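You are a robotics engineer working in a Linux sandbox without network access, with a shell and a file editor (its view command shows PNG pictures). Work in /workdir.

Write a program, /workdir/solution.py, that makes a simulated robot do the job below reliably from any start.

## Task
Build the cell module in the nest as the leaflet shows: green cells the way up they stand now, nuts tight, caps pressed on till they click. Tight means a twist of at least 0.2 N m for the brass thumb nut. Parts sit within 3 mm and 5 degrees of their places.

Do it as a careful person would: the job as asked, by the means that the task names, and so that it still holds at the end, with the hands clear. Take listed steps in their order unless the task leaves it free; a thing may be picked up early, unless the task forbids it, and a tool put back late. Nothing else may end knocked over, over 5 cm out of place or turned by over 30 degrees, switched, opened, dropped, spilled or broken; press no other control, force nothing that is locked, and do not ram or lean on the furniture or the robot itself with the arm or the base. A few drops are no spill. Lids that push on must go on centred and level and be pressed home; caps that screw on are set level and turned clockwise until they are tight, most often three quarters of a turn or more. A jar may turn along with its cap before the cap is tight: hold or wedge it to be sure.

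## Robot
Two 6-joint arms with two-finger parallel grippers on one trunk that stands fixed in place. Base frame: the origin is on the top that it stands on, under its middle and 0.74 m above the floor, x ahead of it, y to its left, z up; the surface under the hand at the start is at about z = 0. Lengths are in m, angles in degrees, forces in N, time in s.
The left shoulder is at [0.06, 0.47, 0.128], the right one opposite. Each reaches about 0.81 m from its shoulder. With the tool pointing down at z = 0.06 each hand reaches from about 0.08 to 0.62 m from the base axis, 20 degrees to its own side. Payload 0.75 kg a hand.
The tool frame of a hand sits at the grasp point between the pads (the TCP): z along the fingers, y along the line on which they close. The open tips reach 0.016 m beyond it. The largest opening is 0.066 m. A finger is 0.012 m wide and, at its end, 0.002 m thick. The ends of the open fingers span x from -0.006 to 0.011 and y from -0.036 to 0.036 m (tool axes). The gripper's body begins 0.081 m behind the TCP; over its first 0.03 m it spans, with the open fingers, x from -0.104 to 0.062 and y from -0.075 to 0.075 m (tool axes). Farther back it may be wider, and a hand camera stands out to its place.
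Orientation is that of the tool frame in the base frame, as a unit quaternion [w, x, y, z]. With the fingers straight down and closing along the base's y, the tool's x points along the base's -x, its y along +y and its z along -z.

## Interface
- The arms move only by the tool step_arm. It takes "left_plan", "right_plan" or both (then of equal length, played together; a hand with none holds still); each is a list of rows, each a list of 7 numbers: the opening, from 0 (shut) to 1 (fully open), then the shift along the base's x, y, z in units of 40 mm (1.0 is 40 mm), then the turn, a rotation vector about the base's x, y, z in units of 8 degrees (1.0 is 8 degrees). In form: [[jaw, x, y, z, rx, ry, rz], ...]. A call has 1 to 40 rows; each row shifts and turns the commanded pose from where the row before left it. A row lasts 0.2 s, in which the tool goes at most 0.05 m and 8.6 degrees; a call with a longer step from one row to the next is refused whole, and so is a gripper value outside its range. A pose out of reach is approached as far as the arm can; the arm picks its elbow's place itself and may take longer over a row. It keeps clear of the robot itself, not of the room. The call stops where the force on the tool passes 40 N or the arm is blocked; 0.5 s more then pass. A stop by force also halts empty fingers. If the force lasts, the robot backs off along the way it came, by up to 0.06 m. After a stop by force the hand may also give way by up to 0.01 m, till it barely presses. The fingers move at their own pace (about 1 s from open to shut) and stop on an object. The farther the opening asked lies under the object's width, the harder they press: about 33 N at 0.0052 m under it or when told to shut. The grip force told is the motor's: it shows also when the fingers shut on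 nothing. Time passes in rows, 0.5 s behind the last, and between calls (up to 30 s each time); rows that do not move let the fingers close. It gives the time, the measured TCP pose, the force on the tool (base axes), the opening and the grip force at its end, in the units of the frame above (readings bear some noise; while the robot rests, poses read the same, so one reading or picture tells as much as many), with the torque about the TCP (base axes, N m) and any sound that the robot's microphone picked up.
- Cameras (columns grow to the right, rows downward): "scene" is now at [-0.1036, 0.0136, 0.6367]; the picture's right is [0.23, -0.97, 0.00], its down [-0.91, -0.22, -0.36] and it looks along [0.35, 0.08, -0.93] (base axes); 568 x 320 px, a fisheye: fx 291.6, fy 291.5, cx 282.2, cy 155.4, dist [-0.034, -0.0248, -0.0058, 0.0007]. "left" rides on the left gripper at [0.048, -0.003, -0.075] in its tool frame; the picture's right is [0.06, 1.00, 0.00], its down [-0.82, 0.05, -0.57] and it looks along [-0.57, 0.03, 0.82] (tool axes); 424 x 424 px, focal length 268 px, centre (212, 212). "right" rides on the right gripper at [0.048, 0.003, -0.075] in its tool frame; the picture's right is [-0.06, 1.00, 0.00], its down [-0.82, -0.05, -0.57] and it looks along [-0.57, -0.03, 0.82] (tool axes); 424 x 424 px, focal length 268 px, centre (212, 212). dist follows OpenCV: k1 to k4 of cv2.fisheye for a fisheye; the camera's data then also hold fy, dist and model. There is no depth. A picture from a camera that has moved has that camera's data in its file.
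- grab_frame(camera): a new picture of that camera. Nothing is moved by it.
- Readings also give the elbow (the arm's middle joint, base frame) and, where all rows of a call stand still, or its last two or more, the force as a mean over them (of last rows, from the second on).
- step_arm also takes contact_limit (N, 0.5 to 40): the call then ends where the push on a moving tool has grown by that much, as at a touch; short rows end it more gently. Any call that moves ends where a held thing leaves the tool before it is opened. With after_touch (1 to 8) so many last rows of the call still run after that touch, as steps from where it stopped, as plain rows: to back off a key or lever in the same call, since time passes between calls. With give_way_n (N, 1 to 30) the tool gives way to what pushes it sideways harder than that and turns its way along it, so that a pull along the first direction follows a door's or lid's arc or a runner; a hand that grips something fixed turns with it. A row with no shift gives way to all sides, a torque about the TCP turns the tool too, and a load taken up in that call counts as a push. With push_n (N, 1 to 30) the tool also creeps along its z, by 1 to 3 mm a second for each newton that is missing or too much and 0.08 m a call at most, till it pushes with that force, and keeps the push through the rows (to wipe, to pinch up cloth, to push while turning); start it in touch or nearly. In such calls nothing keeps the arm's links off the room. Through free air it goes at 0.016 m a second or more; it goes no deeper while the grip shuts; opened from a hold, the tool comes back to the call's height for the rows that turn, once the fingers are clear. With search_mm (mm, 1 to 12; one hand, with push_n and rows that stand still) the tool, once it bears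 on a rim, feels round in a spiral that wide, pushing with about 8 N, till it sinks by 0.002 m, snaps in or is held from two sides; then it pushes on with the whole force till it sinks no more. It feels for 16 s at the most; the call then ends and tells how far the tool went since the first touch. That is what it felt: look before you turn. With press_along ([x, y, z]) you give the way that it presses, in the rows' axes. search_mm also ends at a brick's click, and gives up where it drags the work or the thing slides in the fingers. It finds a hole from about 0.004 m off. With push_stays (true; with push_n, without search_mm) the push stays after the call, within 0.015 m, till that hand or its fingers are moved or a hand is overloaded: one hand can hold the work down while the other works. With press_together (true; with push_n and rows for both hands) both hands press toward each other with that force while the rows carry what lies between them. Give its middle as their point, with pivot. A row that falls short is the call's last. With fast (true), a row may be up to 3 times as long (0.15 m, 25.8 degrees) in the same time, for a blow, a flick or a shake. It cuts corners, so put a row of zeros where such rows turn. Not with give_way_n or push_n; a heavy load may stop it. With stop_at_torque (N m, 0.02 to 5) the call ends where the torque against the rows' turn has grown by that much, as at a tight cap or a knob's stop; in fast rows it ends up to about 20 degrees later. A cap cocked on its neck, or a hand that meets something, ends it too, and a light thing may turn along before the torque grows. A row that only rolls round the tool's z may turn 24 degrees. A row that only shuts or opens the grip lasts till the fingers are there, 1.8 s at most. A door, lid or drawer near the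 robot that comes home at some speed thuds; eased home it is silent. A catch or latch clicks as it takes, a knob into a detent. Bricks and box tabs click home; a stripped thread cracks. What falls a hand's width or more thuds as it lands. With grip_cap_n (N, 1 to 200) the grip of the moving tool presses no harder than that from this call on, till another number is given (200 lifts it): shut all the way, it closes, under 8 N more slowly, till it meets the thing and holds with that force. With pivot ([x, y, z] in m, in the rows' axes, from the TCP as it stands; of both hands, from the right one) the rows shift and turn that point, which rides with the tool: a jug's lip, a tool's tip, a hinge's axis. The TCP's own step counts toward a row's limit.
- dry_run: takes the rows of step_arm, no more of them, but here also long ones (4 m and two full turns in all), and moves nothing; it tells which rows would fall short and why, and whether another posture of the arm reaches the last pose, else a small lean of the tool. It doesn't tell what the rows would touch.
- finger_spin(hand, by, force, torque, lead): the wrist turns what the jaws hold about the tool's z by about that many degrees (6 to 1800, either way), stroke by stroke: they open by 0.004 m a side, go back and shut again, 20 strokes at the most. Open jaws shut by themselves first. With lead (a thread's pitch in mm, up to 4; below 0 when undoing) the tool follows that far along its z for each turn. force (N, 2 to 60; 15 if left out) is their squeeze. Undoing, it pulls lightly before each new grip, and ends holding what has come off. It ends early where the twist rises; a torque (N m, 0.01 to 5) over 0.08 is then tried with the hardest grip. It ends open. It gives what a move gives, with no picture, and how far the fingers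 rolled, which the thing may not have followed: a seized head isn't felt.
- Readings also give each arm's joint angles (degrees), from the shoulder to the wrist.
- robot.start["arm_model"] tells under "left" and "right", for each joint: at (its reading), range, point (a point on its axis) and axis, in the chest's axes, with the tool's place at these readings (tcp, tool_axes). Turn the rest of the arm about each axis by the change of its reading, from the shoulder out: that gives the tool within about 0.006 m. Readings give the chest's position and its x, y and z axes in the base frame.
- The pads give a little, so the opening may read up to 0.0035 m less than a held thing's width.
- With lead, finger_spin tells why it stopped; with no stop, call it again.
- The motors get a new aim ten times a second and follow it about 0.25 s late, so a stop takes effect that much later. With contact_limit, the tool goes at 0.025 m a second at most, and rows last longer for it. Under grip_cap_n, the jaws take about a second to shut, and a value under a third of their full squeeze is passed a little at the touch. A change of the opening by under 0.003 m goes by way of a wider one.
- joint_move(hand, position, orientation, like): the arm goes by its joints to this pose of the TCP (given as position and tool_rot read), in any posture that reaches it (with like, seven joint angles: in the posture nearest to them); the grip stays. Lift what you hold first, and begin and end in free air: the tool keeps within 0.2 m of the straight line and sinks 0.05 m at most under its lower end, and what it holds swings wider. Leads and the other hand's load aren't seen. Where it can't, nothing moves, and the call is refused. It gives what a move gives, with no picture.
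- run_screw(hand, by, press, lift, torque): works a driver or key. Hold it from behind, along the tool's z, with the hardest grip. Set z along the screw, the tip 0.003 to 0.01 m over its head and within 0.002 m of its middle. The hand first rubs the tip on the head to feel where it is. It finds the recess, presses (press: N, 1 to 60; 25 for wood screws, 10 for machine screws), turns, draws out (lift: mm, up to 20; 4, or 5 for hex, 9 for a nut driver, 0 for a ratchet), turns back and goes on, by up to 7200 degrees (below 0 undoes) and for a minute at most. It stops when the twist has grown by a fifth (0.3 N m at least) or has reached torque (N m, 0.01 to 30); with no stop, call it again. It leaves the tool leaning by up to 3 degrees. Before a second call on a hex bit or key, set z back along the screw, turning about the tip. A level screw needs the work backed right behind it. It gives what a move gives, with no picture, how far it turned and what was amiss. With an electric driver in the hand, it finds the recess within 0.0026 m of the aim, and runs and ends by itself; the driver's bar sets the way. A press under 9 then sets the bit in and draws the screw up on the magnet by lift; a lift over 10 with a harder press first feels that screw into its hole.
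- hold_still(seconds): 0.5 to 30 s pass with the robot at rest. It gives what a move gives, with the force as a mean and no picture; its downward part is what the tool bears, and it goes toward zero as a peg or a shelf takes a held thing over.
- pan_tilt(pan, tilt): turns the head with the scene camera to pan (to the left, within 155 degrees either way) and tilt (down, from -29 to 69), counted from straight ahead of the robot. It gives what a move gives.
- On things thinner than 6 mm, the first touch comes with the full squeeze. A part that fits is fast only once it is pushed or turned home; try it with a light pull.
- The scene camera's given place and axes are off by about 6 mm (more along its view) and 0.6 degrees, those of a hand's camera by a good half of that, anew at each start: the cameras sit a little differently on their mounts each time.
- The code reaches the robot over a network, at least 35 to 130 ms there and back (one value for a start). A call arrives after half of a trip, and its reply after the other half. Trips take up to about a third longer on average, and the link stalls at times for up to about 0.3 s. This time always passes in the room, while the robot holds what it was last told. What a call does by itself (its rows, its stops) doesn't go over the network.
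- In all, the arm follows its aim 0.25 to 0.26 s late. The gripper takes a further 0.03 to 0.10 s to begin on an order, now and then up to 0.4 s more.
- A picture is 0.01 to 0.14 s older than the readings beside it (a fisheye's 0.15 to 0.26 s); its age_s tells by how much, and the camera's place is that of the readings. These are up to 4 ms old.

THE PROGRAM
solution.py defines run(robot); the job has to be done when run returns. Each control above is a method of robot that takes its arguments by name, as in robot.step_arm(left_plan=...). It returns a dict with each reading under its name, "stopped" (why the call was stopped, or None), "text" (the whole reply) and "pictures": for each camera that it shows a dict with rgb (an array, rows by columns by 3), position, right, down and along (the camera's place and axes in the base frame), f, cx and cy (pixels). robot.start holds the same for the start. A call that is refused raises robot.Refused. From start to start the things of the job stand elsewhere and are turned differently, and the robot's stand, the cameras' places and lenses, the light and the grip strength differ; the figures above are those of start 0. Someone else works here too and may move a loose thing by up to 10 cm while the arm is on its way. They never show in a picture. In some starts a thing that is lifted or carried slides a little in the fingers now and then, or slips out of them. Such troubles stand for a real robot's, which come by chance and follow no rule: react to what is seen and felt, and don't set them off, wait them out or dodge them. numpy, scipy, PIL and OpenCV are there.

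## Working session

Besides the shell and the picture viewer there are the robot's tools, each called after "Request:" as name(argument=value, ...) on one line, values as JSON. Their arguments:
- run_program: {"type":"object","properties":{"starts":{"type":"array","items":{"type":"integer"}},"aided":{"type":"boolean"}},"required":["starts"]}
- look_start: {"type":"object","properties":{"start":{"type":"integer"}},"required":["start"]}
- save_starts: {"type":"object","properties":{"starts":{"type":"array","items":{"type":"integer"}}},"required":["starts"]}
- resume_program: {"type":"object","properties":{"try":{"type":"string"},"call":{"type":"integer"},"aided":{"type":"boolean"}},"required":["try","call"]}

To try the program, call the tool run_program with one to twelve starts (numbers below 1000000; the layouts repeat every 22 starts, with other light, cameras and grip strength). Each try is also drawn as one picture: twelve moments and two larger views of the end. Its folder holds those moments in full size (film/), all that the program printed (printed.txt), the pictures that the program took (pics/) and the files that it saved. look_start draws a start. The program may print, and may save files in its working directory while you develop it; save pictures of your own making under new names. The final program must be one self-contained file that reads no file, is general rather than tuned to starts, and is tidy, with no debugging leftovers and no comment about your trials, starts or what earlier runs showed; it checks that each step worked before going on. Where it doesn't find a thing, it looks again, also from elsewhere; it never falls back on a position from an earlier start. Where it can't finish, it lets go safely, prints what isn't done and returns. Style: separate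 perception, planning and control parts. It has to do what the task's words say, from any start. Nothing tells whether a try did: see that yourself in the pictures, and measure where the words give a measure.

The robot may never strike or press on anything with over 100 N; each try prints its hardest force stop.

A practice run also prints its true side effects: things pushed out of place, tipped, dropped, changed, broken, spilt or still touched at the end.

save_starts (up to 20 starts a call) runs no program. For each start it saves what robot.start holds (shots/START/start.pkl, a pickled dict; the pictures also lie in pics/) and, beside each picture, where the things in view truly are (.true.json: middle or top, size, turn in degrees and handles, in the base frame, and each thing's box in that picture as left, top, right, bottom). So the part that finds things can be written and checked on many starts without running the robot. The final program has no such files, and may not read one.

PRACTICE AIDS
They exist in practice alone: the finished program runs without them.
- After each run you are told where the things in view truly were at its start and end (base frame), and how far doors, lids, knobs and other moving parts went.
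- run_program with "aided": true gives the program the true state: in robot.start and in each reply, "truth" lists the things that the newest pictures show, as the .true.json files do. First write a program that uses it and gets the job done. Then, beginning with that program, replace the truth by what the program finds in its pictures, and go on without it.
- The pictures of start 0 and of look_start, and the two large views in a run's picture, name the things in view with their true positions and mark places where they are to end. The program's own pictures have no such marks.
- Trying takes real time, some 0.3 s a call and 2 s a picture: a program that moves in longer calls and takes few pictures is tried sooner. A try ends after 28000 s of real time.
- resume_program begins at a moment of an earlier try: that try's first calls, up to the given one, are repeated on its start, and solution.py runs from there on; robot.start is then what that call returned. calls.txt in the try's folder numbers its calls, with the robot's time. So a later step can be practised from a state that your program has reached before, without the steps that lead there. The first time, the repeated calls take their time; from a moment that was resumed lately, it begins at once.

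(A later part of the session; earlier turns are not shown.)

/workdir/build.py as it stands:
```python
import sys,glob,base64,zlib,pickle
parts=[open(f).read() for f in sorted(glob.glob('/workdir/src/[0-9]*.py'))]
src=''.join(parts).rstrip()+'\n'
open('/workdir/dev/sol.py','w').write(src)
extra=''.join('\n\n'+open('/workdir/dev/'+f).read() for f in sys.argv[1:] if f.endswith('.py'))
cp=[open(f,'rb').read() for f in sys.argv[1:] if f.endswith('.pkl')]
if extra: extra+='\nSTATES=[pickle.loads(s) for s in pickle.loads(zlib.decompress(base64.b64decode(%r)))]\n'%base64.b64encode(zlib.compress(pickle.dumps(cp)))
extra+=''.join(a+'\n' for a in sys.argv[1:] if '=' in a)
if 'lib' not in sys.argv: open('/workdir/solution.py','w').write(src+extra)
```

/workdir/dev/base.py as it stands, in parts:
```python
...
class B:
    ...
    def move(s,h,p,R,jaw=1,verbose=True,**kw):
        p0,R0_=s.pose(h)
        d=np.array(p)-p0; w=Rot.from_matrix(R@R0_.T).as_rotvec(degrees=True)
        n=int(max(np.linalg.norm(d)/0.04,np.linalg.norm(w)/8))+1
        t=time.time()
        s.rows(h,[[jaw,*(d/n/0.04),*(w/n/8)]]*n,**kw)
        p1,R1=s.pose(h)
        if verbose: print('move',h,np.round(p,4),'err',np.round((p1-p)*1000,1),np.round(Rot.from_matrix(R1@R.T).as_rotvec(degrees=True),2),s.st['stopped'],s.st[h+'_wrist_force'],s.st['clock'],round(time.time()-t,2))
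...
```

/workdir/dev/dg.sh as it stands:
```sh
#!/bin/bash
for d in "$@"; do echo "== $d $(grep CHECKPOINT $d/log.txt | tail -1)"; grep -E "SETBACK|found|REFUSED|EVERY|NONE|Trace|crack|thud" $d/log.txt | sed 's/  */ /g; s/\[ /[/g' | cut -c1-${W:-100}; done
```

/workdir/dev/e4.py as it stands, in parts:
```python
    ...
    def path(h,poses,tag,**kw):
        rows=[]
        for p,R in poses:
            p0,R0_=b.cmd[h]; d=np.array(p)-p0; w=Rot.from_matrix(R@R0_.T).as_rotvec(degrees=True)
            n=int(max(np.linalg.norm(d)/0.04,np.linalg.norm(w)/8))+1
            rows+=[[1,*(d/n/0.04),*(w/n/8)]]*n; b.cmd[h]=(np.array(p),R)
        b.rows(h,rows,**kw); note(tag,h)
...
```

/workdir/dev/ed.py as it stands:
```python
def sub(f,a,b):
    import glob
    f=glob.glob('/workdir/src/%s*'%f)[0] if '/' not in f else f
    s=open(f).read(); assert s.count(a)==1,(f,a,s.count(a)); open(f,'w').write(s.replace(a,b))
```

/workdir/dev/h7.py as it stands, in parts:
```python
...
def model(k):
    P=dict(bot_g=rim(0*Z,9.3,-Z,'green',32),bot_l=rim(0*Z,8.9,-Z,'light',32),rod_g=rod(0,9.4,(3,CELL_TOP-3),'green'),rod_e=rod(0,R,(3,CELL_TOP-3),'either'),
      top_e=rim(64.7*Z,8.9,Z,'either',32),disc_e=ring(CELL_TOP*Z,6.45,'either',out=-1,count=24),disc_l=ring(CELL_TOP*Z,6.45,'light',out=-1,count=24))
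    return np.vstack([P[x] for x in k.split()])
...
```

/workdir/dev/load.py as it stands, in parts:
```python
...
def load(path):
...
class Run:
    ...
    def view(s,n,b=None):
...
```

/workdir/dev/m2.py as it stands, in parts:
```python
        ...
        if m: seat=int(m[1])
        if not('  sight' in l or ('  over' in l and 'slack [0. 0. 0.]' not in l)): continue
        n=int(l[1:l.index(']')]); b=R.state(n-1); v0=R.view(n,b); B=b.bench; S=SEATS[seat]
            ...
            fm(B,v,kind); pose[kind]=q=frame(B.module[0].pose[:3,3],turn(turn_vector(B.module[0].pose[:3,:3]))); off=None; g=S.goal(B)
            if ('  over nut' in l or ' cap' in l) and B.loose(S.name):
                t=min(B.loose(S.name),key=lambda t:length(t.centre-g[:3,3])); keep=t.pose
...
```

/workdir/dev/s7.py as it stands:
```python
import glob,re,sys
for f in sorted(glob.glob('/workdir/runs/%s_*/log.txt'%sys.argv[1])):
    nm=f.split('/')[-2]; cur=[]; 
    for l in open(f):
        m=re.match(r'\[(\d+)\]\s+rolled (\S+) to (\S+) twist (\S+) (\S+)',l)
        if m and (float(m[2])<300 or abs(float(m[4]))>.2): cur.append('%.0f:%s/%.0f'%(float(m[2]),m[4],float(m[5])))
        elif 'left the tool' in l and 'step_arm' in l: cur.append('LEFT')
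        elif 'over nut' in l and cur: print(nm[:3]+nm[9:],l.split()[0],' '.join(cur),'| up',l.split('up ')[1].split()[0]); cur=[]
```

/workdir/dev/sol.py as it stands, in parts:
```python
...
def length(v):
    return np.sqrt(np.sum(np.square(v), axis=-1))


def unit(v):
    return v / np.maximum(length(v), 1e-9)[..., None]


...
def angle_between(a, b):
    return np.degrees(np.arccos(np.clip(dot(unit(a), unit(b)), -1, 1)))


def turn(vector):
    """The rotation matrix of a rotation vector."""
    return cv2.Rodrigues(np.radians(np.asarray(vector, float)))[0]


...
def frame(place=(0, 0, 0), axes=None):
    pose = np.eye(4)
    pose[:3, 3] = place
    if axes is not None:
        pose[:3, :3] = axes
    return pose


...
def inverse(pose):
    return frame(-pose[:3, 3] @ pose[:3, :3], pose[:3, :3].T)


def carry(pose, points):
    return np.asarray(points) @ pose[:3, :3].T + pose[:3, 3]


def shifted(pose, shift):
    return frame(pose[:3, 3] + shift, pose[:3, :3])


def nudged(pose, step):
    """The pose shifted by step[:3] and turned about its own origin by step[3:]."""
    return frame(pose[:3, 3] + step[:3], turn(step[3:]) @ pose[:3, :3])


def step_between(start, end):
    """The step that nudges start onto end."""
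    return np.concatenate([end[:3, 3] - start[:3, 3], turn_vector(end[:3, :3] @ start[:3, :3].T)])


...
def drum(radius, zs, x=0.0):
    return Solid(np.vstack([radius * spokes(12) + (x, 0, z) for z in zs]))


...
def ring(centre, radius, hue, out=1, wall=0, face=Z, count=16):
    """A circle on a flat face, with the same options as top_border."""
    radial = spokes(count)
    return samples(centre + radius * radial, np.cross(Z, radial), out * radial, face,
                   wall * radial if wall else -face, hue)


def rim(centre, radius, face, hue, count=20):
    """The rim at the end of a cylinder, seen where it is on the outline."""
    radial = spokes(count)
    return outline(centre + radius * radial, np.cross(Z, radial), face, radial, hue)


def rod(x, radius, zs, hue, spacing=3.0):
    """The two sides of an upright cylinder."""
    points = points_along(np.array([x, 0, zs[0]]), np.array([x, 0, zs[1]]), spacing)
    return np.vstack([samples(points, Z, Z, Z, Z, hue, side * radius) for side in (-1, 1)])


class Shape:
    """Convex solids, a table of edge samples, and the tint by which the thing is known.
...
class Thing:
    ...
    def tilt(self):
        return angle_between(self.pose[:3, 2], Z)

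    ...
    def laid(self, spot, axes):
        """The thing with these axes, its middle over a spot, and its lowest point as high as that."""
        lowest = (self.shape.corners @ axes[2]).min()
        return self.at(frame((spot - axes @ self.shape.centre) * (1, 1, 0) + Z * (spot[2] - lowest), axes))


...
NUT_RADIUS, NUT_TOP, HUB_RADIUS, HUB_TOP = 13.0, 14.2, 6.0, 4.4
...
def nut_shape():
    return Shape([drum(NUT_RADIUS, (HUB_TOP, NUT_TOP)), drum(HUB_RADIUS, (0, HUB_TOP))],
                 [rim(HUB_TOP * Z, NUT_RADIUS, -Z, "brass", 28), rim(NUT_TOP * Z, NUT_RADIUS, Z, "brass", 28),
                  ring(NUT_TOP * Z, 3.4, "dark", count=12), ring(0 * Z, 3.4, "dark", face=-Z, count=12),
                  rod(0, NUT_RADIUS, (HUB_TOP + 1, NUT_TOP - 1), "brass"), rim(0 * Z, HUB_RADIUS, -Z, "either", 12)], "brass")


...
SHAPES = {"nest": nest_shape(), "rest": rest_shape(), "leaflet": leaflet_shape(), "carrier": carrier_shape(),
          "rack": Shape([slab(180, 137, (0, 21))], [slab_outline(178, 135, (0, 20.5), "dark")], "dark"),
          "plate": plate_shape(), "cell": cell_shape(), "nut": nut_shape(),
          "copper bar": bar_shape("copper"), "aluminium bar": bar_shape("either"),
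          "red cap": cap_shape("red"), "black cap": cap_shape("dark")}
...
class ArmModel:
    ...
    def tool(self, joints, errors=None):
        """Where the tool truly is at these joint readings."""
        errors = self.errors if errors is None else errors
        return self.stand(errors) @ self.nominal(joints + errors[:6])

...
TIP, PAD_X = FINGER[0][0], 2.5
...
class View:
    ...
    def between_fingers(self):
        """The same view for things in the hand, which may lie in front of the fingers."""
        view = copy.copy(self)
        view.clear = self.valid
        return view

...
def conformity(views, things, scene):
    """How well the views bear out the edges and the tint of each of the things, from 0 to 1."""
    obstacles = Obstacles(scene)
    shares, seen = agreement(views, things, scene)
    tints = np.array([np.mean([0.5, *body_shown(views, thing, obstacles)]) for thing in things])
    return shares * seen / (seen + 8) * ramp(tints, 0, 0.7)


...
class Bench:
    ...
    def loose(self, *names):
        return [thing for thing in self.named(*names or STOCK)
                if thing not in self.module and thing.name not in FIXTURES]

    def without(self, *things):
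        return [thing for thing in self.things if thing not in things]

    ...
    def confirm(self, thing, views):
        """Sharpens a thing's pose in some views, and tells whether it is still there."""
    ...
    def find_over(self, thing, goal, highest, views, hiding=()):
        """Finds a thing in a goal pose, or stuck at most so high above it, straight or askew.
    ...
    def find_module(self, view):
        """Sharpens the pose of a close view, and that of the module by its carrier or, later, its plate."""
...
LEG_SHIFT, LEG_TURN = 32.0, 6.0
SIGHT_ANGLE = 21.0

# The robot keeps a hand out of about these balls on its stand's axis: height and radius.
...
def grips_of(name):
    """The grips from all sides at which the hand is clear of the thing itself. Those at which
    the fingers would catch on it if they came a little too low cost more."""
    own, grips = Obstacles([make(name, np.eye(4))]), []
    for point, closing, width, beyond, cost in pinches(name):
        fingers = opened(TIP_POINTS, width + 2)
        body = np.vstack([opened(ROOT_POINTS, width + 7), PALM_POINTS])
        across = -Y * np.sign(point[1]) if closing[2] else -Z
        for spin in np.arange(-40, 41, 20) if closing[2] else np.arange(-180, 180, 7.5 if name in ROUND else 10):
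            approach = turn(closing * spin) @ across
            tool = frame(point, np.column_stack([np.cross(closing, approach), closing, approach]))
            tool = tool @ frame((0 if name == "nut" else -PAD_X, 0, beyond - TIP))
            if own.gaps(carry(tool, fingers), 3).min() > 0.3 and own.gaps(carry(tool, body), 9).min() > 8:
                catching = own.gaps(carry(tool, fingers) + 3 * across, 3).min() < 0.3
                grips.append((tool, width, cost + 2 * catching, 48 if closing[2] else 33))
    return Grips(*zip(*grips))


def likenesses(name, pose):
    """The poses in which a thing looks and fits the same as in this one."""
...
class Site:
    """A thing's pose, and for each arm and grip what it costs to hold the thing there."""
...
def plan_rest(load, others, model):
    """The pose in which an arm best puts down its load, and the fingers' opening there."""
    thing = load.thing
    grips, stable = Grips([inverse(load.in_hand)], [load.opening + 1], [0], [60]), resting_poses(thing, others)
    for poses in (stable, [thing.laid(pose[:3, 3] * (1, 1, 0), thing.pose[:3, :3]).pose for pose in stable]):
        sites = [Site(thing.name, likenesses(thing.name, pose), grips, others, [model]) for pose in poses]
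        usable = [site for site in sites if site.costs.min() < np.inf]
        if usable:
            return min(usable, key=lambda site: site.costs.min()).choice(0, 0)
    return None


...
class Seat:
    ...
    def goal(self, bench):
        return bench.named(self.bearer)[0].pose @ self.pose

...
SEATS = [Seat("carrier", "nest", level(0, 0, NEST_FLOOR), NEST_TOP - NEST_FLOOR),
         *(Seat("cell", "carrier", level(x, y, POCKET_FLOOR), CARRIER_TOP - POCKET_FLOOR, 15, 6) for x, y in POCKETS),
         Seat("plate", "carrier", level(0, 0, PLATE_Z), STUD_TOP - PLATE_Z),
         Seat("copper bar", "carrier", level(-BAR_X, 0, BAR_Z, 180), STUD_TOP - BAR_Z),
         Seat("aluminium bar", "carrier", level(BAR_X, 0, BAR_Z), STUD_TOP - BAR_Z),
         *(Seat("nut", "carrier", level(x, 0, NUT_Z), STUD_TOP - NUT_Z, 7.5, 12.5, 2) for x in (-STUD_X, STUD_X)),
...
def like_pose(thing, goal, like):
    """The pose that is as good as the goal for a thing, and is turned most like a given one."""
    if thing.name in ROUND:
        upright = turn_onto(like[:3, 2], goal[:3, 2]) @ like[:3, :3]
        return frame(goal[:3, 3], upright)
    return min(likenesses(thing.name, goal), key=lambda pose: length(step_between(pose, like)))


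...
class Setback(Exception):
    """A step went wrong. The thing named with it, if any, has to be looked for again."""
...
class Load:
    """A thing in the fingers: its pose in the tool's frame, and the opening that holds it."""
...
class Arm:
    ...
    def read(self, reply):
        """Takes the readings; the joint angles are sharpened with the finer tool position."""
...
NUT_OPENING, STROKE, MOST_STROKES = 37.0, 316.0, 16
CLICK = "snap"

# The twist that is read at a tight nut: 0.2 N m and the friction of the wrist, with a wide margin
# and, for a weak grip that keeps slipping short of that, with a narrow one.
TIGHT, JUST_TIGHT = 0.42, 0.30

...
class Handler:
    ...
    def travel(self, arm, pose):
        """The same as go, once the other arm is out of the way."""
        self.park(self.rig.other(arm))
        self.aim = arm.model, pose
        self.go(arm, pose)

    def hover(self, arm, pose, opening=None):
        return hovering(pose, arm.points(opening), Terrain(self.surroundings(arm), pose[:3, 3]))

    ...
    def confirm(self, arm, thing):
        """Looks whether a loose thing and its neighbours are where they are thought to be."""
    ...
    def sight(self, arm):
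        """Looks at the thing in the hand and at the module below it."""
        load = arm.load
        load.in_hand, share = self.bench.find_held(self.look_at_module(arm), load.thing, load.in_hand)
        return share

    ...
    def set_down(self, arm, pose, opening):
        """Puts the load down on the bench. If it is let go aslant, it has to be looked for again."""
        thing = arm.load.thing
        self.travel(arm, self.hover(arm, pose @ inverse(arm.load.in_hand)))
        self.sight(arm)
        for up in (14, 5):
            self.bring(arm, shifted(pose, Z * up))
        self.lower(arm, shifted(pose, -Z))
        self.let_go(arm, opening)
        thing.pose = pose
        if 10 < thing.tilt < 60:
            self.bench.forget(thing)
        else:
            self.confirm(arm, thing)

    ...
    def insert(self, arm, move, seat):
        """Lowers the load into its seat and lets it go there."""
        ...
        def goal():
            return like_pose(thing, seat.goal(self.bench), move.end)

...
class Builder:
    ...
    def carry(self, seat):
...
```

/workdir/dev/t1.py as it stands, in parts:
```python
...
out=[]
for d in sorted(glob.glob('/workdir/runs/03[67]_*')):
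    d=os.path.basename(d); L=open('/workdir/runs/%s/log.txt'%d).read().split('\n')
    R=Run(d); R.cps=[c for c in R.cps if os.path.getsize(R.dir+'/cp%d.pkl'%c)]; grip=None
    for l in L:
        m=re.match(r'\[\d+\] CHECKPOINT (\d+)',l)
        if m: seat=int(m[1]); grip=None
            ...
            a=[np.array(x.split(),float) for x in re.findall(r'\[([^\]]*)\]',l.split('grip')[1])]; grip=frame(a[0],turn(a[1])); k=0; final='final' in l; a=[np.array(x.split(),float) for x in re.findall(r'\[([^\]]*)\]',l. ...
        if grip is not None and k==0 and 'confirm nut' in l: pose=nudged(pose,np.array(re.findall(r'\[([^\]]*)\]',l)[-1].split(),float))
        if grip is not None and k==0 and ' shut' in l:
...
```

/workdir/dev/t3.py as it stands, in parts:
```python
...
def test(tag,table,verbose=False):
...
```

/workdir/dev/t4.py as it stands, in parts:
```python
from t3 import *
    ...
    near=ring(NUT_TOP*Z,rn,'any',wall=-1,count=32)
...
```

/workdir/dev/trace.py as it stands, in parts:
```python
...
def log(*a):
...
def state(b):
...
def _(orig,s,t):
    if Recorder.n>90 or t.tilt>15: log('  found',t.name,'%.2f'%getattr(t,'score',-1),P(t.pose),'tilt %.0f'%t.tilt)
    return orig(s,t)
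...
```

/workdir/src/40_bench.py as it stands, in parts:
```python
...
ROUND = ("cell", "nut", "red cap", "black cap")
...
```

```bash
cd /workdir/dev; cat > t5.py <<'E'
from t4 import *
import re
def det3(anylow=True,rt=13.05,rl=13.3,zl=3.8):
    T=[ring(NUT_TOP*Z,3.4,'any',count=12),ring(0*Z,3.4,'any',face=-Z,count=12),ring(0*Z,HUB_RADIUS,'any',face=-Z,count=12),rod(0,rl,(HUB_TOP+1,NUT_TOP-1),'brass')]
    for c,r,f in ((NUT_TOP*Z,rt,Z),(zl*Z,rl,-Z)):
        T+=[ring(c,r,'any',wall=-1,face=f,count=32),rim(c,r,f,'brass',32)]+([rim(c,r,f,'any',32)] if anylow else [])
    return np.vstack(T)
V={'old':old,'new':det3(),'nolow':det3(False)}
for k,t in V.items(): test(k,t)
res={}
for d in sorted(glob.glob('/workdir/runs/03[67]_*')):
    d=os.path.basename(d); L=open('/workdir/runs/%s/log.txt'%d).read().split('\n')
    R=Run(d); R.cps=[c for c in R.cps if os.path.getsize(R.dir+'/cp%d.pkl'%c)]
    for i,l in enumerate(L):
        m=re.match(r'\[\d+\] CHECKPOINT (\d+)',l)
        if m: seat=int(m[1])
        kind=None
        if 'confirm nut' in l: kind='confirm'
        elif 'over nut' in l and 'slack [0. 0. 0.]' not in l and 'CHECKPOINT' in L[i+1]: kind='tight' if 'CHECKPOINT %d'%(seat+1) in L[i+1] else 'start'
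        if not kind: continue
        n=int(l[1:l.index(']')]); b=R.state(n-1); v=R.view(n,b); B=b.bench
        if not B.loose('nut'): b=R.state(n,True); v=R.view(n,b); B=b.bench
        t=min(B.loose('nut'),key=lambda t:length(t.centre-v.tool[:3,3])); keep=t.pose; row=[]
        if kind!='confirm': B.find_module(v)
        for k,tab in V.items():
            SHAPES['nut'].details=tab; t.pose=keep
            if kind=='confirm': B.confirm(t,[v]); sc=conformity([v],[t],B.without(t))[0]; o=step_between(keep,t.pose)[:3]
            else: g=SEATS[seat].goal(B); sc=B.find_over(t,g,16,[v.between_fingers()],[v.fingers]); o=step_between(g,t.pose)[:3]
            row.append([sc*10,length(o[:2]),o[2]])
        res.setdefault(kind,[]).append(row)
        if kind=='confirm' and angle_between(keep[:3,2],Z)>10: print(d,n,'tilt %.0f'%angle_between(keep[:3,2],Z),np.array(row).ravel())
for kind,r in res.items():
    r=np.array(r); print(kind,len(r))
    for j,k in enumerate(V): print('  ',k,*[np.percentile(r[:,j,c],(0,10,50,90,100)) for c in range(3)])
E
time python t5.py
```

```text
old median [ 0.1  0.  -0.5 -0.9  6.1] std [1.02, 0.16, 0.94, 2.93] maxdev [3.1 0.3 1.9 9.2]
new median [ 0.2 -0.  -0.7  0.3  8.3] std [0.53, 0.15, 0.72, 1.76] maxdev [2.2 0.3 2.6 7.9]
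nolow median [ 0.1 -0.1 -0.5  0.4  7.8] std [0.78, 0.13, 0.66, 2.9] maxdev [ 3.3  0.3  2.2 10.7]
036_start42 423 tilt 34 [6.3 1.  1.  8.3 0.7 0.9 7.7 0.8 0.7]
036_start42 425 tilt 23 [6.5 0.3 0.7 8.2 0.2 0.5 7.6 0.3 0.1]
036_start42 427 tilt 34 [8.2 1.2 1.  8.7 1.2 1.1 8.3 0.9 0.8]
036_start42 500 tilt 23 [8.3 1.1 1.3 8.7 1.1 1.4 8.  0.9 1. ]
037_start52 442 tilt 36 [8.2 0.3 0.7 8.6 0.2 0.5 7.8 0.2 0.4]
037_start52 444 tilt 36 [7.5 0.4 0.8 8.4 0.3 0.7 7.7 0.1 0.5]Traceback (most recent call last):
  File "/workdir/dev/t5.py", line 23, in <module>
    t=min(B.loose('nut'),key=lambda t:length(t.centre-v.tool[:3,3])); keep=t.pose; row=[]
ValueError: min() iterable argument is empty

real	1m0.924s
user	1m9.008s
sys	0m2.309s
```

```bash
cd /workdir/dev; sed -i "s/^        t=min(B.loose('nut')/        if not B.loose('nut'): continue\n        t=min(B.loose('nut')/; s/^for k,t in V.items(): test(k,t)//; s/,'nolow':det3(False)//" t5.py; time python t5.py
```

```text
036_start42 423 tilt 34 [6.3 1.  1.  8.3 0.7 0.9]
036_start42 425 tilt 23 [6.5 0.3 0.7 8.2 0.2 0.5]
036_start42 427 tilt 34 [8.2 1.2 1.  8.7 1.2 1.1]
036_start42 500 tilt 23 [8.3 1.1 1.3 8.7 1.1 1.4]
037_start52 442 tilt 36 [8.2 0.3 0.7 8.6 0.2 0.5]
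037_start52 444 tilt 36 [7.5 0.4 0.8 8.4 0.3 0.7]
037_start60 559 tilt 88 [0. 0. 0. 0. 0. 0.]
037_start60 561 tilt 88 [0. 0. 0. 0. 0. 0.]
037_start60 575 tilt 88 [ 5.7  0.3  0.5  7.   2.  -0.1]
037_start60 578 tilt 88 [ 7.5  1.   0.1  8.8  0.9 -0.2]
037_start60 581 tilt 88 [ 5.7  1.8  0.5  5.1  0.9 -0.7]
037_start60 596 tilt 88 [0.  0.1 0.  0.  2.1 0.4]
confirm 69
   old [0.  5.7 6.6 7.5 8.3] [0.  0.1 0.3 1.  1.8] [-0.1 -0.   0.   0.9  1.6]
   new [0.  7.  8.3 8.7 8.9] [0.  0.2 0.4 1.  2.1] [-0.7 -0.   0.   0.7  1.5]
start 28
   old [4.4 5.2 6.6 7.5 8. ] [0.2 0.4 0.8 1.4 2.7] [ 7.4  8.1  8.9  9.9 10.3]
   new [6.9 7.1 7.6 8.4 8.8] [0.2 0.3 0.9 1.5 1.8] [7.6 7.9 8.6 9.4 9.7]
tight 27
   old [4.9 5.1 6.6 7.  7.6] [0.2 0.4 0.9 1.3 2.1] [0.1 1.  2.2 3.1 3.7]
   new [5.9 6.8 7.5 8.3 8.5] [0.1 0.3 0.6 1.6 2.1] [0.4 0.9 1.6 2.8 3.5]
real	0m19.272s
user	0m18.983s
sys	0m0.424s
```

```bash
cd /workdir; cp bak/src_10/40_bench.py src/40_bench.py; grep -n "PAD_X\|^TIP\|, TIP\b" src/25_robot.py; python - <<'E'
import sys; sys.path.insert(0,'/workdir/dev')
from ed import sub
sub('20','''    return Shape([drum(NUT_RADIUS, (HUB_TOP, NUT_TOP)), drum(HUB_RADIUS, (0, HUB_TOP))],
                 [rim(HUB_TOP * Z, NUT_RADIUS, -Z, "brass", 28), rim(NUT_TOP * Z, NUT_RADIUS, Z, "brass", 28),
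                  ring(NUT_TOP * Z, 3.4, "dark", count=12), ring(0 * Z, 3.4, "dark", face=-Z, count=12),
                  rod(0, NUT_RADIUS, (HUB_TOP + 1, NUT_TOP - 1), "brass"), rim(0 * Z, HUB_RADIUS, -Z, "either", 12)], "brass")
''','''    top, sides = NUT_TOP * Z, (HUB_TOP + 1, NUT_TOP - 1)
    edges = [rim(HUB_TOP * Z, NUT_RADIUS, -Z, "brass", 28), rim(top, NUT_RADIUS, Z, "brass", 28),
             ring(top, 3.4, "dark", count=12), ring(0 * Z, 3.4, "dark", face=-Z, count=12),
             rod(0, NUT_RADIUS, sides, "brass"), rim(0 * Z, HUB_RADIUS, -Z, "either", 12)]
    details = [ring(top, 3.4, "any", count=12), ring(0 * Z, 3.4, "any", face=-Z, count=12),
               ring(0 * Z, HUB_RADIUS, "any", face=-Z, count=12), rod(0, 13.3, sides, "brass")]
    for centre, radius, face in ((top, 13.05, Z), (3.8 * Z, 13.3, -Z)):
        details += [ring(centre, radius, "any", wall=-1, face=face, count=32),
                    *(rim(centre, radius, face, hue, 32) for hue in ("brass", "any"))]
    return Shape([drum(NUT_RADIUS, (HUB_TOP, NUT_TOP)), drum(HUB_RADIUS, (0, HUB_TOP))], edges, "brass", details)
''')
sub('45','''SIGHT_ANGLE = 21.0
''','''SIGHT_ANGLE, CAMERA_PLACE = 21.0, np.array([48.0, 0, -75])
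''')
sub('45','''    the fingers would catch on it if they came a little too low cost more."""''','''    the fingers would catch on it if they came a little too low cost more, and so do those at
    which the camera sees a nut or a cap end on, and cannot tell its tilt."""''')
sub('45','''                grips.append((tool, width, cost + 2 * catching, 48 if closing[2] else 33))''','''                end_on = name in ROUND and name != "cell" and abs(unit(carry(tool, CAMERA_PLACE) - point)[2]) > 0.95
                grips.append((tool, width, cost + 2 * catching + 3 * end_on, 48 if closing[2] else 33))''')
sub('45','''    """The pose in which an arm best puts down its load, and the fingers' opening there."""''','''    """The pose in which an arm best puts down its load, and the fingers' opening there. A load
    that has slid up between the fingers is let go a little above the bench."""''')
sub('45','''    for poses in (stable, [thing.laid(pose[:3, 3] * (1, 1, 0), thing.pose[:3, :3]).pose for pose in stable]):
        sites = [Site(thing.name, likenesses(thing.name, pose), grips, others, [model]) for pose in poses]
''','''    as_held = [thing.laid(pose[:3, 3] * (1, 1, 0), thing.pose[:3, :3]).pose for pose in stable]
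    for poses, height in ((stable, 0), (stable, 3), (as_held, 0), (stable, 7), (as_held, 7), (as_held, 18)):
        sites = [Site(thing.name, likenesses(thing.name, shifted(pose, Z * height)), grips, others, [model])
                 for pose in poses]
''')
sub('60','''CLICK = "snap"
''','''CLICK = "snap"

# A load that bears on a rim slides away from the shoulder, so the tries at a seat aim so much short of it.
AIMS_SHORT = (0.4, 1.5, 2.6, -1.5)
''')
sub('60','''        thing = arm.load.thing

        def goal():
            return like_pose(thing, seat.goal(self.bench), move.end)

        self.travel(arm, self.hover(arm, shifted(goal(), Z * seat.mouth) @ inverse(arm.load.in_hand)))
        self.sight(arm)
        for _ in range(4):
''','''        thing, inward = arm.load.thing, unit((arm.model.shoulder - move.end[:3, 3]) * (1, 1, 0))

        def aim(short):
            return shifted(like_pose(thing, seat.goal(self.bench), move.end), short * inward)

        self.travel(arm, self.hover(arm, shifted(aim(0), Z * seat.mouth) @ inverse(arm.load.in_hand)))
        self.sight(arm)
        for goal in (functools.partial(aim, short) for short in AIMS_SHORT):
''')
E
python build.py lib; cd dev; python - <<'E'
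from load import *
np.set_printoptions(precision=1,suppress=True,linewidth=220)
for name in ('nut','red cap'):
    g=grips_of(name); k=angle_between(g.tools[:,:3,2],-Z)<50
    print(name,[(round(float(np.degrees(np.arcsin(t[0,2])))),round(float(c),1)) for t,c in zip(g.tools[k],g.costs[k])][:13])
E
```

```text
121:TIP, PAD_X = FINGER[0][0], 2.5
nut [(45, 0.0), (38, 0.0), (30, 0.0), (22, 0.0), (15, 0.0), (7, 0.0), (0, 0.0), (-7, 0.0), (-15, 3.0), (-22, 3.0), (-30, 3.0), (-38, 3.0), (-45, 3.0)]
red cap [(45, 0.0), (38, 0.0), (30, 0.0), (22, 0.0), (15, 0.0), (7, 0.0), (0, 0.0), (-7, 0.0), (-15, 3.0), (-22, 3.0), (-30, 3.0), (-38, 3.0), (-45, 3.0)]
```

```bash
cd /workdir; grep -H "PLAN .* cap.*final" runs/03[4567]_*/log.txt | grep -v 034_start14 | sed 's/runs.//; s/.log.txt//; s/final.*lean/lean/; s/  */ /g' | cut -c1-110
```

```text
034_start13:[645] PLAN black cap left cost 0.92 lean 23 22 grip [-1.5 0. 21.2] [ 0. 157.5 0. ] open 32 32
034_start13:[668] PLAN red cap right cost 0.75 lean 15 15 grip [-0.2 0. 21.3] [ 0. 165. 0.] open 32 32
034_start17:[714] PLAN black cap right cost 1.63 lean 30 30 grip [-2.8 0. 20.9] [ 0. 150. 0.] open 32 32
034_start17:[776] PLAN red cap right cost 0.50 lean 15 15 grip [-0.2 0. 21.3] [ 0. 165. 0.] open 32 32
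034_start4:[706] PLAN black cap left cost 0.03 lean 0 0 grip [ 2.5 0. 21. ] [ 0. 180. 0.] open 32 32
034_start4:[744] PLAN red cap right cost 0.01 lean 0 0 grip [ 2.5 0. 21. ] [ 0. 180. 0.] open 32 32
034_start85:[731] PLAN black cap right cost 0.00 lean 0 0 grip [ 2.5 0. 21. ] [ 0. 180. 0.] open 32 32
034_start85:[765] PLAN red cap right cost 0.02 lean 1 0 grip [ 2.5 0. 21. ] [ 0. 180. 0.] open 32 32
035_start14:[724] PLAN black cap right cost 0.50 lean 15 15 grip [-0.2 0. 21.3] [ 0. 165. 0.] open 32 32
035_start14:[765] PLAN red cap right cost 6.62 lean 59 30 grip [ 7.2 0. 18.4] [ 0. -150. 0.] open 32 32
035_start17:[691] PLAN black cap right cost 1.61 lean 30 30 grip [-2.8 0. 20.9] [ 0. 150. 0.] open 32 32
035_start17:[712] PLAN black cap left cost 0.94 lean 22 23 grip [-1.5 0. 21.2] [ 0. 157.5 0. ] open 32 32
035_start17:[735] PLAN red cap right cost 0.49 lean 15 15 grip [-0.2 0. 21.3] [ 0. 165. 0.] open 32 32
036_start42:[659] PLAN black cap left cost 0.09 lean 8 8 grip [ 1.2 0. 21.2] [ 0. 172.5 0. ] open 32 32
036_start42:[681] PLAN red cap right cost 0.20 lean 8 7 grip [ 1.2 0. 21.2] [ 0. 172.5 0. ] open 32 32
036_start43:[624] PLAN black cap right cost 0.68 lean 23 23 grip [-1.5 0. 21.2] [ 0. 157.5 0. ] open 32 32
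036_start43:[646] PLAN red cap right cost 0.02 lean 0 0 grip [ 2.5 0. 21. ] [ 0. 180. 0.] open 32 32
036_start45:[676] PLAN black cap left cost 0.85 lean 23 23 grip [-1.5 0. 21.2] [ 0. 157.5 0. ] open 32 32
036_start45:[698] PLAN red cap left cost 0.37 lean 15 15 grip [-0.2 0. 21.3] [ 0. 165. 0.] open 32 32
036_start46:[696] PLAN black cap right cost 1.26 lean 30 30 grip [-2.8 0. 20.9] [ 0. 150. 0.] open 32 32
036_start46:[736] PLAN red cap right cost 0.00 lean 0 0 grip [ 2.5 0. 21. ] [ 0. 180. 0.] open 32 32
036_start80:[611] PLAN black cap right cost 0.49 lean 15 15 grip [-0.2 0. 21.3] [ 0. 165. 0.] open 32 32
036_start80:[678] PLAN red cap left cost 4.94 lean 58 30 grip [ 7.2 0. 18.4] [ 0. -150. 0.] open 32 32
037_start47:[612] PLAN black cap left cost 0.11 lean 8 8 grip [ 1.2 0. 21.2] [ 0. 172.5 0. ] open 32 32
037_start47:[637] PLAN red cap right cost 0.02 lean 0 0 grip [ 2.5 0. 21. ] [ 0. 180. 0.] open 32 32
037_start50:[666] PLAN black cap left cost 0.31 lean 15 15 grip [-0.2 0. 21.3] [ 0. 165. 0.] open 32 32
037_start50:[689] PLAN red cap left cost 1.04 lean 23 22 grip [-1.5 0. 21.2] [ 0. 157.5 0. ] open 32 32
037_start53:[675] PLAN black cap right cost 0.36 lean 15 15 grip [-0.2 0. 21.3] [ 0. 165. 0.] open 32 32
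037_start53:[699] PLAN red cap left cost 0.68 lean 15 15 grip [ 5. 0. 20.] [ 0. -165. 0.] open 32 32
037_start55:[625] PLAN black cap right cost 0.02 lean 0 0 grip [ 2.5 0. 21. ] [ 0. 180. 0.] open 32 32
037_start55:[645] PLAN red cap right cost 0.00 lean 0 0 grip [ 2.5 0. 21. ] [ 0. 180. 0.] open 32 32
037_start56:[645] PLAN black cap left cost 0.04 lean 0 0 grip [ 2.5 0. 21. ] [ 0. 180. 0.] open 32 32
037_start56:[666] PLAN red cap right cost 0.10 lean 8 7 grip [ 1.2 0. 21.2] [ 0. 172.5 0. ] open 32 32
037_start60:[722] PLAN black cap left cost 0.32 lean 15 15 grip [-0.2 0. 21.3] [ 0. 165. 0.] open 32 32
037_start60:[755] PLAN red cap left cost 0.00 lean 0 0 grip [ 2.5 0. 21. ] [ 0. 180. 0.] open 32 32
037_start66:[618] PLAN black cap right cost 0.86 lean 23 23 grip [-1.5 0. 21.2] [ 0. 157.5 0. ] open 32 32
037_start66:[631] PLAN black cap right cost 0.45 lean 15 15 grip [-0.2 0. 21.3] [ 0. 165. 0.] open 32 32
037_start66:[652] PLAN red cap right cost 0.02 lean 0 0 grip [ 2.5 0. 21. ] [ 0. 180. 0.] open 32 32
037_start73:[679] PLAN black cap right cost 0.36 lean 15 15 grip [-0.2 0. 21.3] [ 0. 165. 0.] open 32 32
037_start73:[703] PLAN red cap right cost 0.03 lean 0 0 grip [ 2.5 0. 21. ] [ 0. 180. 0.] open 32 32
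037_start73:[716] PLAN red cap right cost 0.03 lean 0 0 grip [ 2.5 0. 21. ] [ 0. 180. 0.] open 32 32
```

```bash
cd /workdir; python - <<'E'
import sys; sys.path.insert(0,'/workdir/dev')
from ed import sub
sub('45','the camera sees a nut or a cap end on, and cannot','the camera sees a nut end on, and cannot')
sub('45','name in ROUND and name != "cell" and abs','name == "nut" and abs')
sub('60','''            raise Setback("things on the bench have moved")
        return views
''','''            raise Setback("things on the bench have moved")
''')
E
python build.py lib; cd dev; cat > t6.py <<'E'
from load import *
import time
np.set_printoptions(precision=1,suppress=True,linewidth=220)
R=Run('037_start52'); R.cps=[c for c in R.cps if os.path.getsize(R.dir+'/cp%d.pkl'%c)]
b=R.state(560); arm=b.rig.arms[1]
for name in ('nut','black cap'):
  t=b.bench.loose(name)[0]
  for slide,swing in ((0,0),(4,22),(7,0),(9,40),(12,70),(3,-60)):
    g=inverse(frame((0,0,20),turn(Y*180))); pads=frame((PAD_X,0,TIP-6))
    h=nudged(pads,np.append(-slide*Z,swing*Y))@inverse(pads)@g; t.pose=arm.pose@h; t0=time.time()
    r=plan_rest(Load(t,h,25.6 if name=='nut' else 17),b.bench.without(t),arm.model)
    print(name,slide,swing,r and (r[0][:3,3],round(angle_between(r[0][:3,2],Z)),r[1]),'%.1fs'%(time.time()-t0))
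E
python t6.py; cd ..; python build.py trace.py runs/037_start52/cp522.pkl runs/037_start70/cp573.pkl MAXCALLS=1500
```

```text
nut 0 0 (array([  95. , -121.5,    0. ]), 0, np.float64(40.6)) 0.2s
nut 4 22 (array([165.,  85.,   3.]), 0, np.float64(40.6)) 0.4s
nut 7 0 (array([  95. , -121.5,    7. ]), 0, np.float64(40.6)) 0.6s
nut 9 40 (array([116., 141.,   7.]), 0, np.float64(40.6)) 0.6s
nut 12 70 (array([ 95.4, -58.1,  19.6]), 90, np.float64(40.6)) 2.9s
nut 3 -60 (array([171.6,  91.6,  15.6]), 90, np.float64(40.6)) 1.4s
black cap 0 0 (array([  98.5, -107.5,    0. ]), 0, np.float64(32.0)) 0.1s
black cap 4 22 (array([168.5,  74.5,   3. ]), 0, np.float64(32.0)) 0.3s
black cap 7 0 (array([  98.5, -107.5,    7. ]), 0, np.float64(32.0)) 0.5s
black cap 9 40 (array([ 56.5, 165.5,   7. ]), 0, np.float64(32.0)) 0.6s
black cap 12 70 (array([157.1,  71. ,  14. ]), 54, np.float64(32.0)) 3.5s
black cap 3 -60 (array([171.3,  91.3,  15.7]), 90, np.float64(32.0)) 2.9s
```

Request:
run_program(starts=[52,70], aided=true)

```text
start 52: the program ran to its end; ended at 1061 s after 679 calls; force stops 0; side effects: none; picture: runs/038_start52/film.png
truly, at the start (base frame, m): black cell carrier middle [0.155, -0.309, 0.042], turned 160.0 degrees; green battery cell middle [0.453, 0.195, 0.033], turned -46.0 degrees; green battery cell middle [0.187, 0.146, 0.033], turned -180.0 degrees; green battery cell middle [0.499, 0.288, 0.033], turned -142.0 degrees; green battery cell middle [0.269, 0.146, 0.033], turned -158.0 degrees; green battery cell middle [0.118, 0.238, 0.033], turned -127.0 degrees; green battery cell middle [0.19, 0.233, 0.033], turned -43.0 degrees; green battery cell middle [0.182, -0.012, 0.033], turned 14.0 degrees; green battery cell middle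 [0.211, 0.387, 0.033], turned 166.0 degrees; green battery cell middle [0.199, 0.278, 0.033], turned 32.0 degrees; green battery cell middle [0.454, 0.155, 0.033], turned -99.0 degrees; green battery cell middle [0.333, 0.407, 0.033], turned -3.0 degrees; green battery cell middle [0.188, 0.336, 0.033], turned -31.0 degrees; black top plate middle [0.388, -0.364, 0.009], turned -92.0 degrees; aluminium busbar middle [0.283, -0.179, 0.011], turned 115.0 degrees; copper busbar middle [0.41, 0.001, 0.023], turned -174.0 degrees
truly, at the end (base frame, m): black cell carrier middle [0.275, -0.001, 0.054], turned 90.0 degrees; green battery cell middle [0.262, -0.05, 0.049], turned 168.0 degrees; green battery cell middle [0.263, 0.06, 0.049], turned 67.0 degrees; green battery cell middle [0.263, -0.006, 0.049], turned -140.0 degrees; black top plate middle [0.275, -0.001, 0.08], turned -90.0 degrees; aluminium busbar middle [0.275, -0.049, 0.092], turned -90.0 degrees; copper busbar middle [0.275, 0.048, 0.092], turned 90.0 degrees; brass thumb nut middle [0.274, -0.085, 0.092], turned -46.0 degrees; red terminal cap middle [0.275, -0.036, 0.099], turned 160.0 degrees; brass thumb nut middle [0.275, 0.083, 0.092], turned -111.0 degrees; black terminal cap middle [0.275, 0.035, 0.099], turned -43.0 degrees; supply tray middle [0.335, 0.255, 0.011], turned -90.0 degrees; clipboard middle [0.585, 0.49, 0.009], turned -87.0 degrees
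The module is built.

start 70: the program ran to its end; ended at 1256 s after 813 calls; force stops 0; side effects: none; picture: runs/038_start70/film.png
truly, at the start (base frame, m): black cell carrier middle [0.206, -0.23, 0.042], turned 1.0 degrees; green battery cell middle [0.34, 0.413, 0.033], turned 32.0 degrees; green battery cell middle [0.453, 0.209, 0.033], turned 100.0 degrees; green battery cell middle [0.448, 0.289, 0.009], turned -91.0 degrees; green battery cell middle [0.389, 0.405, 0.033], turned 24.0 degrees; green battery cell middle [0.12, 0.196, 0.033], turned -83.0 degrees; green battery cell middle [0.483, 0.132, 0.033], turned 11.0 degrees; green battery cell middle [0.194, 0.258, 0.033], turned 134.0 degrees; green battery cell middle [0.381, 0.111, 0.015], turned 1.0 degrees; green battery cell middle [0.514, 0.307, 0.033], turned -51.0 degrees; green battery cell middle [0.22, 0.436, 0.033], turned 116.0 degrees; green battery cell middle [0.156, -0.049, 0.033], turned -162.0 degrees; green battery cell middle [0.499, 0.222, 0.033], turned -75.0 degrees; black top plate middle [0.439, -0.289, 0.009], turned -77.0 degrees; aluminium busbar middle [0.373, -0.063, 0.017], turned -88.0 degrees; copper busbar middle [0.227, 0.139, 0.02], turned 78.0 degrees
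truly, at the end (base frame, m): black cell carrier middle [0.275, -0.001, 0.054], turned 90.0 degrees; green battery cell middle [0.263, 0.016, 0.049], turned -29.0 degrees; green battery cell middle [0.287, 0.027, 0.049], turned 70.0 degrees; green battery cell middle [0.262, -0.028, 0.049], turned 140.0 degrees; green battery cell middle [0.262, 0.038, 0.049], turned -45.0 degrees; green battery cell middle [0.287, 0.049, 0.049], turned -72.0 degrees; green battery cell middle [0.262, -0.006, 0.049], turned 132.0 degrees; green battery cell middle [0.263, -0.05, 0.049], turned -21.0 degrees; green battery cell middle [0.287, 0.004, 0.049], turned -84.0 degrees; green battery cell middle [0.263, 0.06, 0.049], turned -31.0 degrees; black top plate middle [0.275, 0.0, 0.08], turned -90.0 degrees; aluminium busbar middle [0.275, -0.049, 0.092], turned -90.0 degrees; copper busbar middle [0.275, 0.048, 0.092], turned 89.0 degrees; brass thumb nut middle [0.274, -0.085, 0.092], turned 144.0 degrees; red terminal cap middle [0.275, -0.036, 0.099], turned 105.0 degrees; brass thumb nut middle [0.275, 0.083, 0.092], turned 116.0 degrees
The module is built.
```

```bash
cd /workdir; cp -r src bak/src_12; bash dev/dg.sh runs/038_start* | uniq -f1 -c | cut -c1-170; python dev/s16.py nut 038; python dev/s16.py cap 038; python dev/s16.py bar 038; python dev/s16.py cell 038 | grep n=; python dev/s7.py 038
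```

```text
      1 == runs/038_start52 [679] CHECKPOINT end cpu 115
      1 [85] found nut 0.67 [374.4 121.2 3.2] [-30.7 16.4 61.9] tilt 33
      1 [85] found red cap 0.52 [122.4 30. 17.8] [91.1 155.3 0. ] tilt 180
      1 [85] found copper bar 0.84 [412.6 -3.7 12.4] [-4.1 -39. -167.9] tilt 26
      1 == runs/038_start70 [813] CHECKPOINT end cpu 133
      1 [85] found cell 0.82 [380.7 142.7 14.9] [67.8 70.2 -67.8] tilt 90
      1 [85] found cell 0.79 [409.5 289.5 8.9] [0.6 90. -0.6] tilt 90
      1 [85] found black cap 0.86 [461.7 47.4 8.7] [-7.2 89.8 7.2] tilt 90
      1 [626] SETBACK the nut is not where it was
      1 [636] found nut 0.54 [213.8 -404.3 0. ] [-0. -0. 0.] tilt 0
03852 16 l l15 mv [0.2 -0.9 1.6] | pre [-0.3 0.1] end [0.4 -0.1 6.4] seen [0.3 -0.1 7.3] sw -0
03852 17 r l0 mv [0.4 -0.7 0.4] | pre [-0.2 -0.9] end [0.9 0.5 8.5] seen [1.1 0.6 8.4] sw 1 || pre [-0.7 -1.6] end [-0.7 -1.2 14.5] seen [-0.4 -0.6 14.7] sw -0 n=4
03870 16 r l22 mv [0.7 -1.5 -1.8] | pre [0.5 0.4] end [1.1 -0.5 7.3] seen [0.9 -0.7 8.2] sw -0
03870 17 r l8 mv [0.6 -0.6 0.8] | pre [1.8 -0.2] end [0.6 0.7 8. ] seen [0.4 0.5 7.7] sw 1
03852 18 r l15 mv [-0.3 0.5 -3.6] | pre [-0.1 0.3] end [1.3 0.3 1.2] seen [1.6 0.3 1.5] sw -1
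03852 19 r l0 mv [-0.1 -0.7 -1.8] | pre [0.1 -0.2] end [2.7 0.4 1.5] seen [1.7 0.9 2.9] sw -1
03870 18 l l0 mv [-0.1 -0.1 -2.2] | pre [0.2 -1.6] end [1.9 -0.3 1.9] seen [2.5 -0. 3. ] sw -0
03870 19 r l0 mv [-0.5 0.1 -2.1] | pre [-0.1 -0.2] end [2.2 1.5 0.6] seen [2.2 1.9 1. ] sw -1
03852 14 l l0 mv [0.1 0.1 0.4] | pre [-1. 0.4] end [0.8 0.4 -0.9] seen [0.7 0.4 -1.1] sw -0
03852 15 r l0 mv [-0. 0.2 0.3] | pre [-0.2 -0.1] end [0.3 -0.1 1.8] seen [0.2 -0.3 2.2] sw -0
03870 14 l l0 mv [0.2 0.9 -0.4] | pre [-0.4 -0. ] end [0.3 -1. 0.8] seen [0.4 -0.7 0.5] sw -0
03870 15 r l0 mv [0. -0.1 1.1] | pre [1.1 -0.6] end [0.8 1.1 1.3] seen [0.7 0.8 1.7] sw 1
03852 4 r l7 mv [-0.2 0.1 0.1] | pre [1.5 2.4] end [1.5 2.4 25.4] seen [1.1 0.9 25.5] sw 1 || pre [-1.1 -1.3] end [-0.2 -0.9 13.4] seen [-0.4 -0.3 13.3] sw -0 n=2
03852 [528] 293:-0.26/26 -0:0.16/26 2:0.25/26 3:0.19/26 3:0.14/26 3:0.09/26 2:0.15/26 2:0.19/26 2:0.31/25 2:0.36/25 2:0.36/25 | up 0.9
03852 [536] 15:-0.17/25 -0:0.17/25 1:0.37/25 | up 2.4
03852 [630] 301:-0.22/25 -0:0.14/25 1:0.32/25 2:0.36/25 2:0.38/25 2:0.46/25 | up 2.2
03870 [564] 288:-0.17/26 -0:0.23/26 2:0.30/26 2:0.31/26 2:0.30/25 3:0.27/26 2:0.31/26 3:0.26/26 2:0.31/26 4:0.11/26 2:0.19/25 | up 1.2
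03870 [582] 26:-0.08/26 0:0.27/26 2:0.33/26 3:0.27/26 3:0.26/26 3:0.20/26 3:0.23/26 3:0.16/26 2:0.17/26 3:0.14/26 2:0.13/26 | up 1.1
03870 [600] 4:-0.13/26 -0:0.21/26 3:0.21/26 3:0.21/26 3:0.15/26 3:0.13/26 2:0.14/26 3:0.11/26 3:0.10/26 2:0.18/25 2:0.23/25 | up 1.5
03870 [616] 4:-0.07/26 0:0.25/26 3:0.22/26 3:0.22/26 2:0.22/26 3:0.17/26 3:0.12/26 3:0.10/26 3:0.03/25 2:0.17/26 2:0.18/26 | up 1.5
03870 [623] 2:-0.07/26 -0:0.30/26 | up 2.6
03870 [722] 292:-0.22/25 -0:0.21/25 2:0.29/25 3:0.28/25 2:0.34/26 2:0.35/26 2:0.33/26 3:0.32/26 2:0.35/26 3:0.38/26 4:0.20/26 | up -1.4
03870 [732] 3:-0.05/26 0:0.29/26 2:0.37/26 | up 4.0
```

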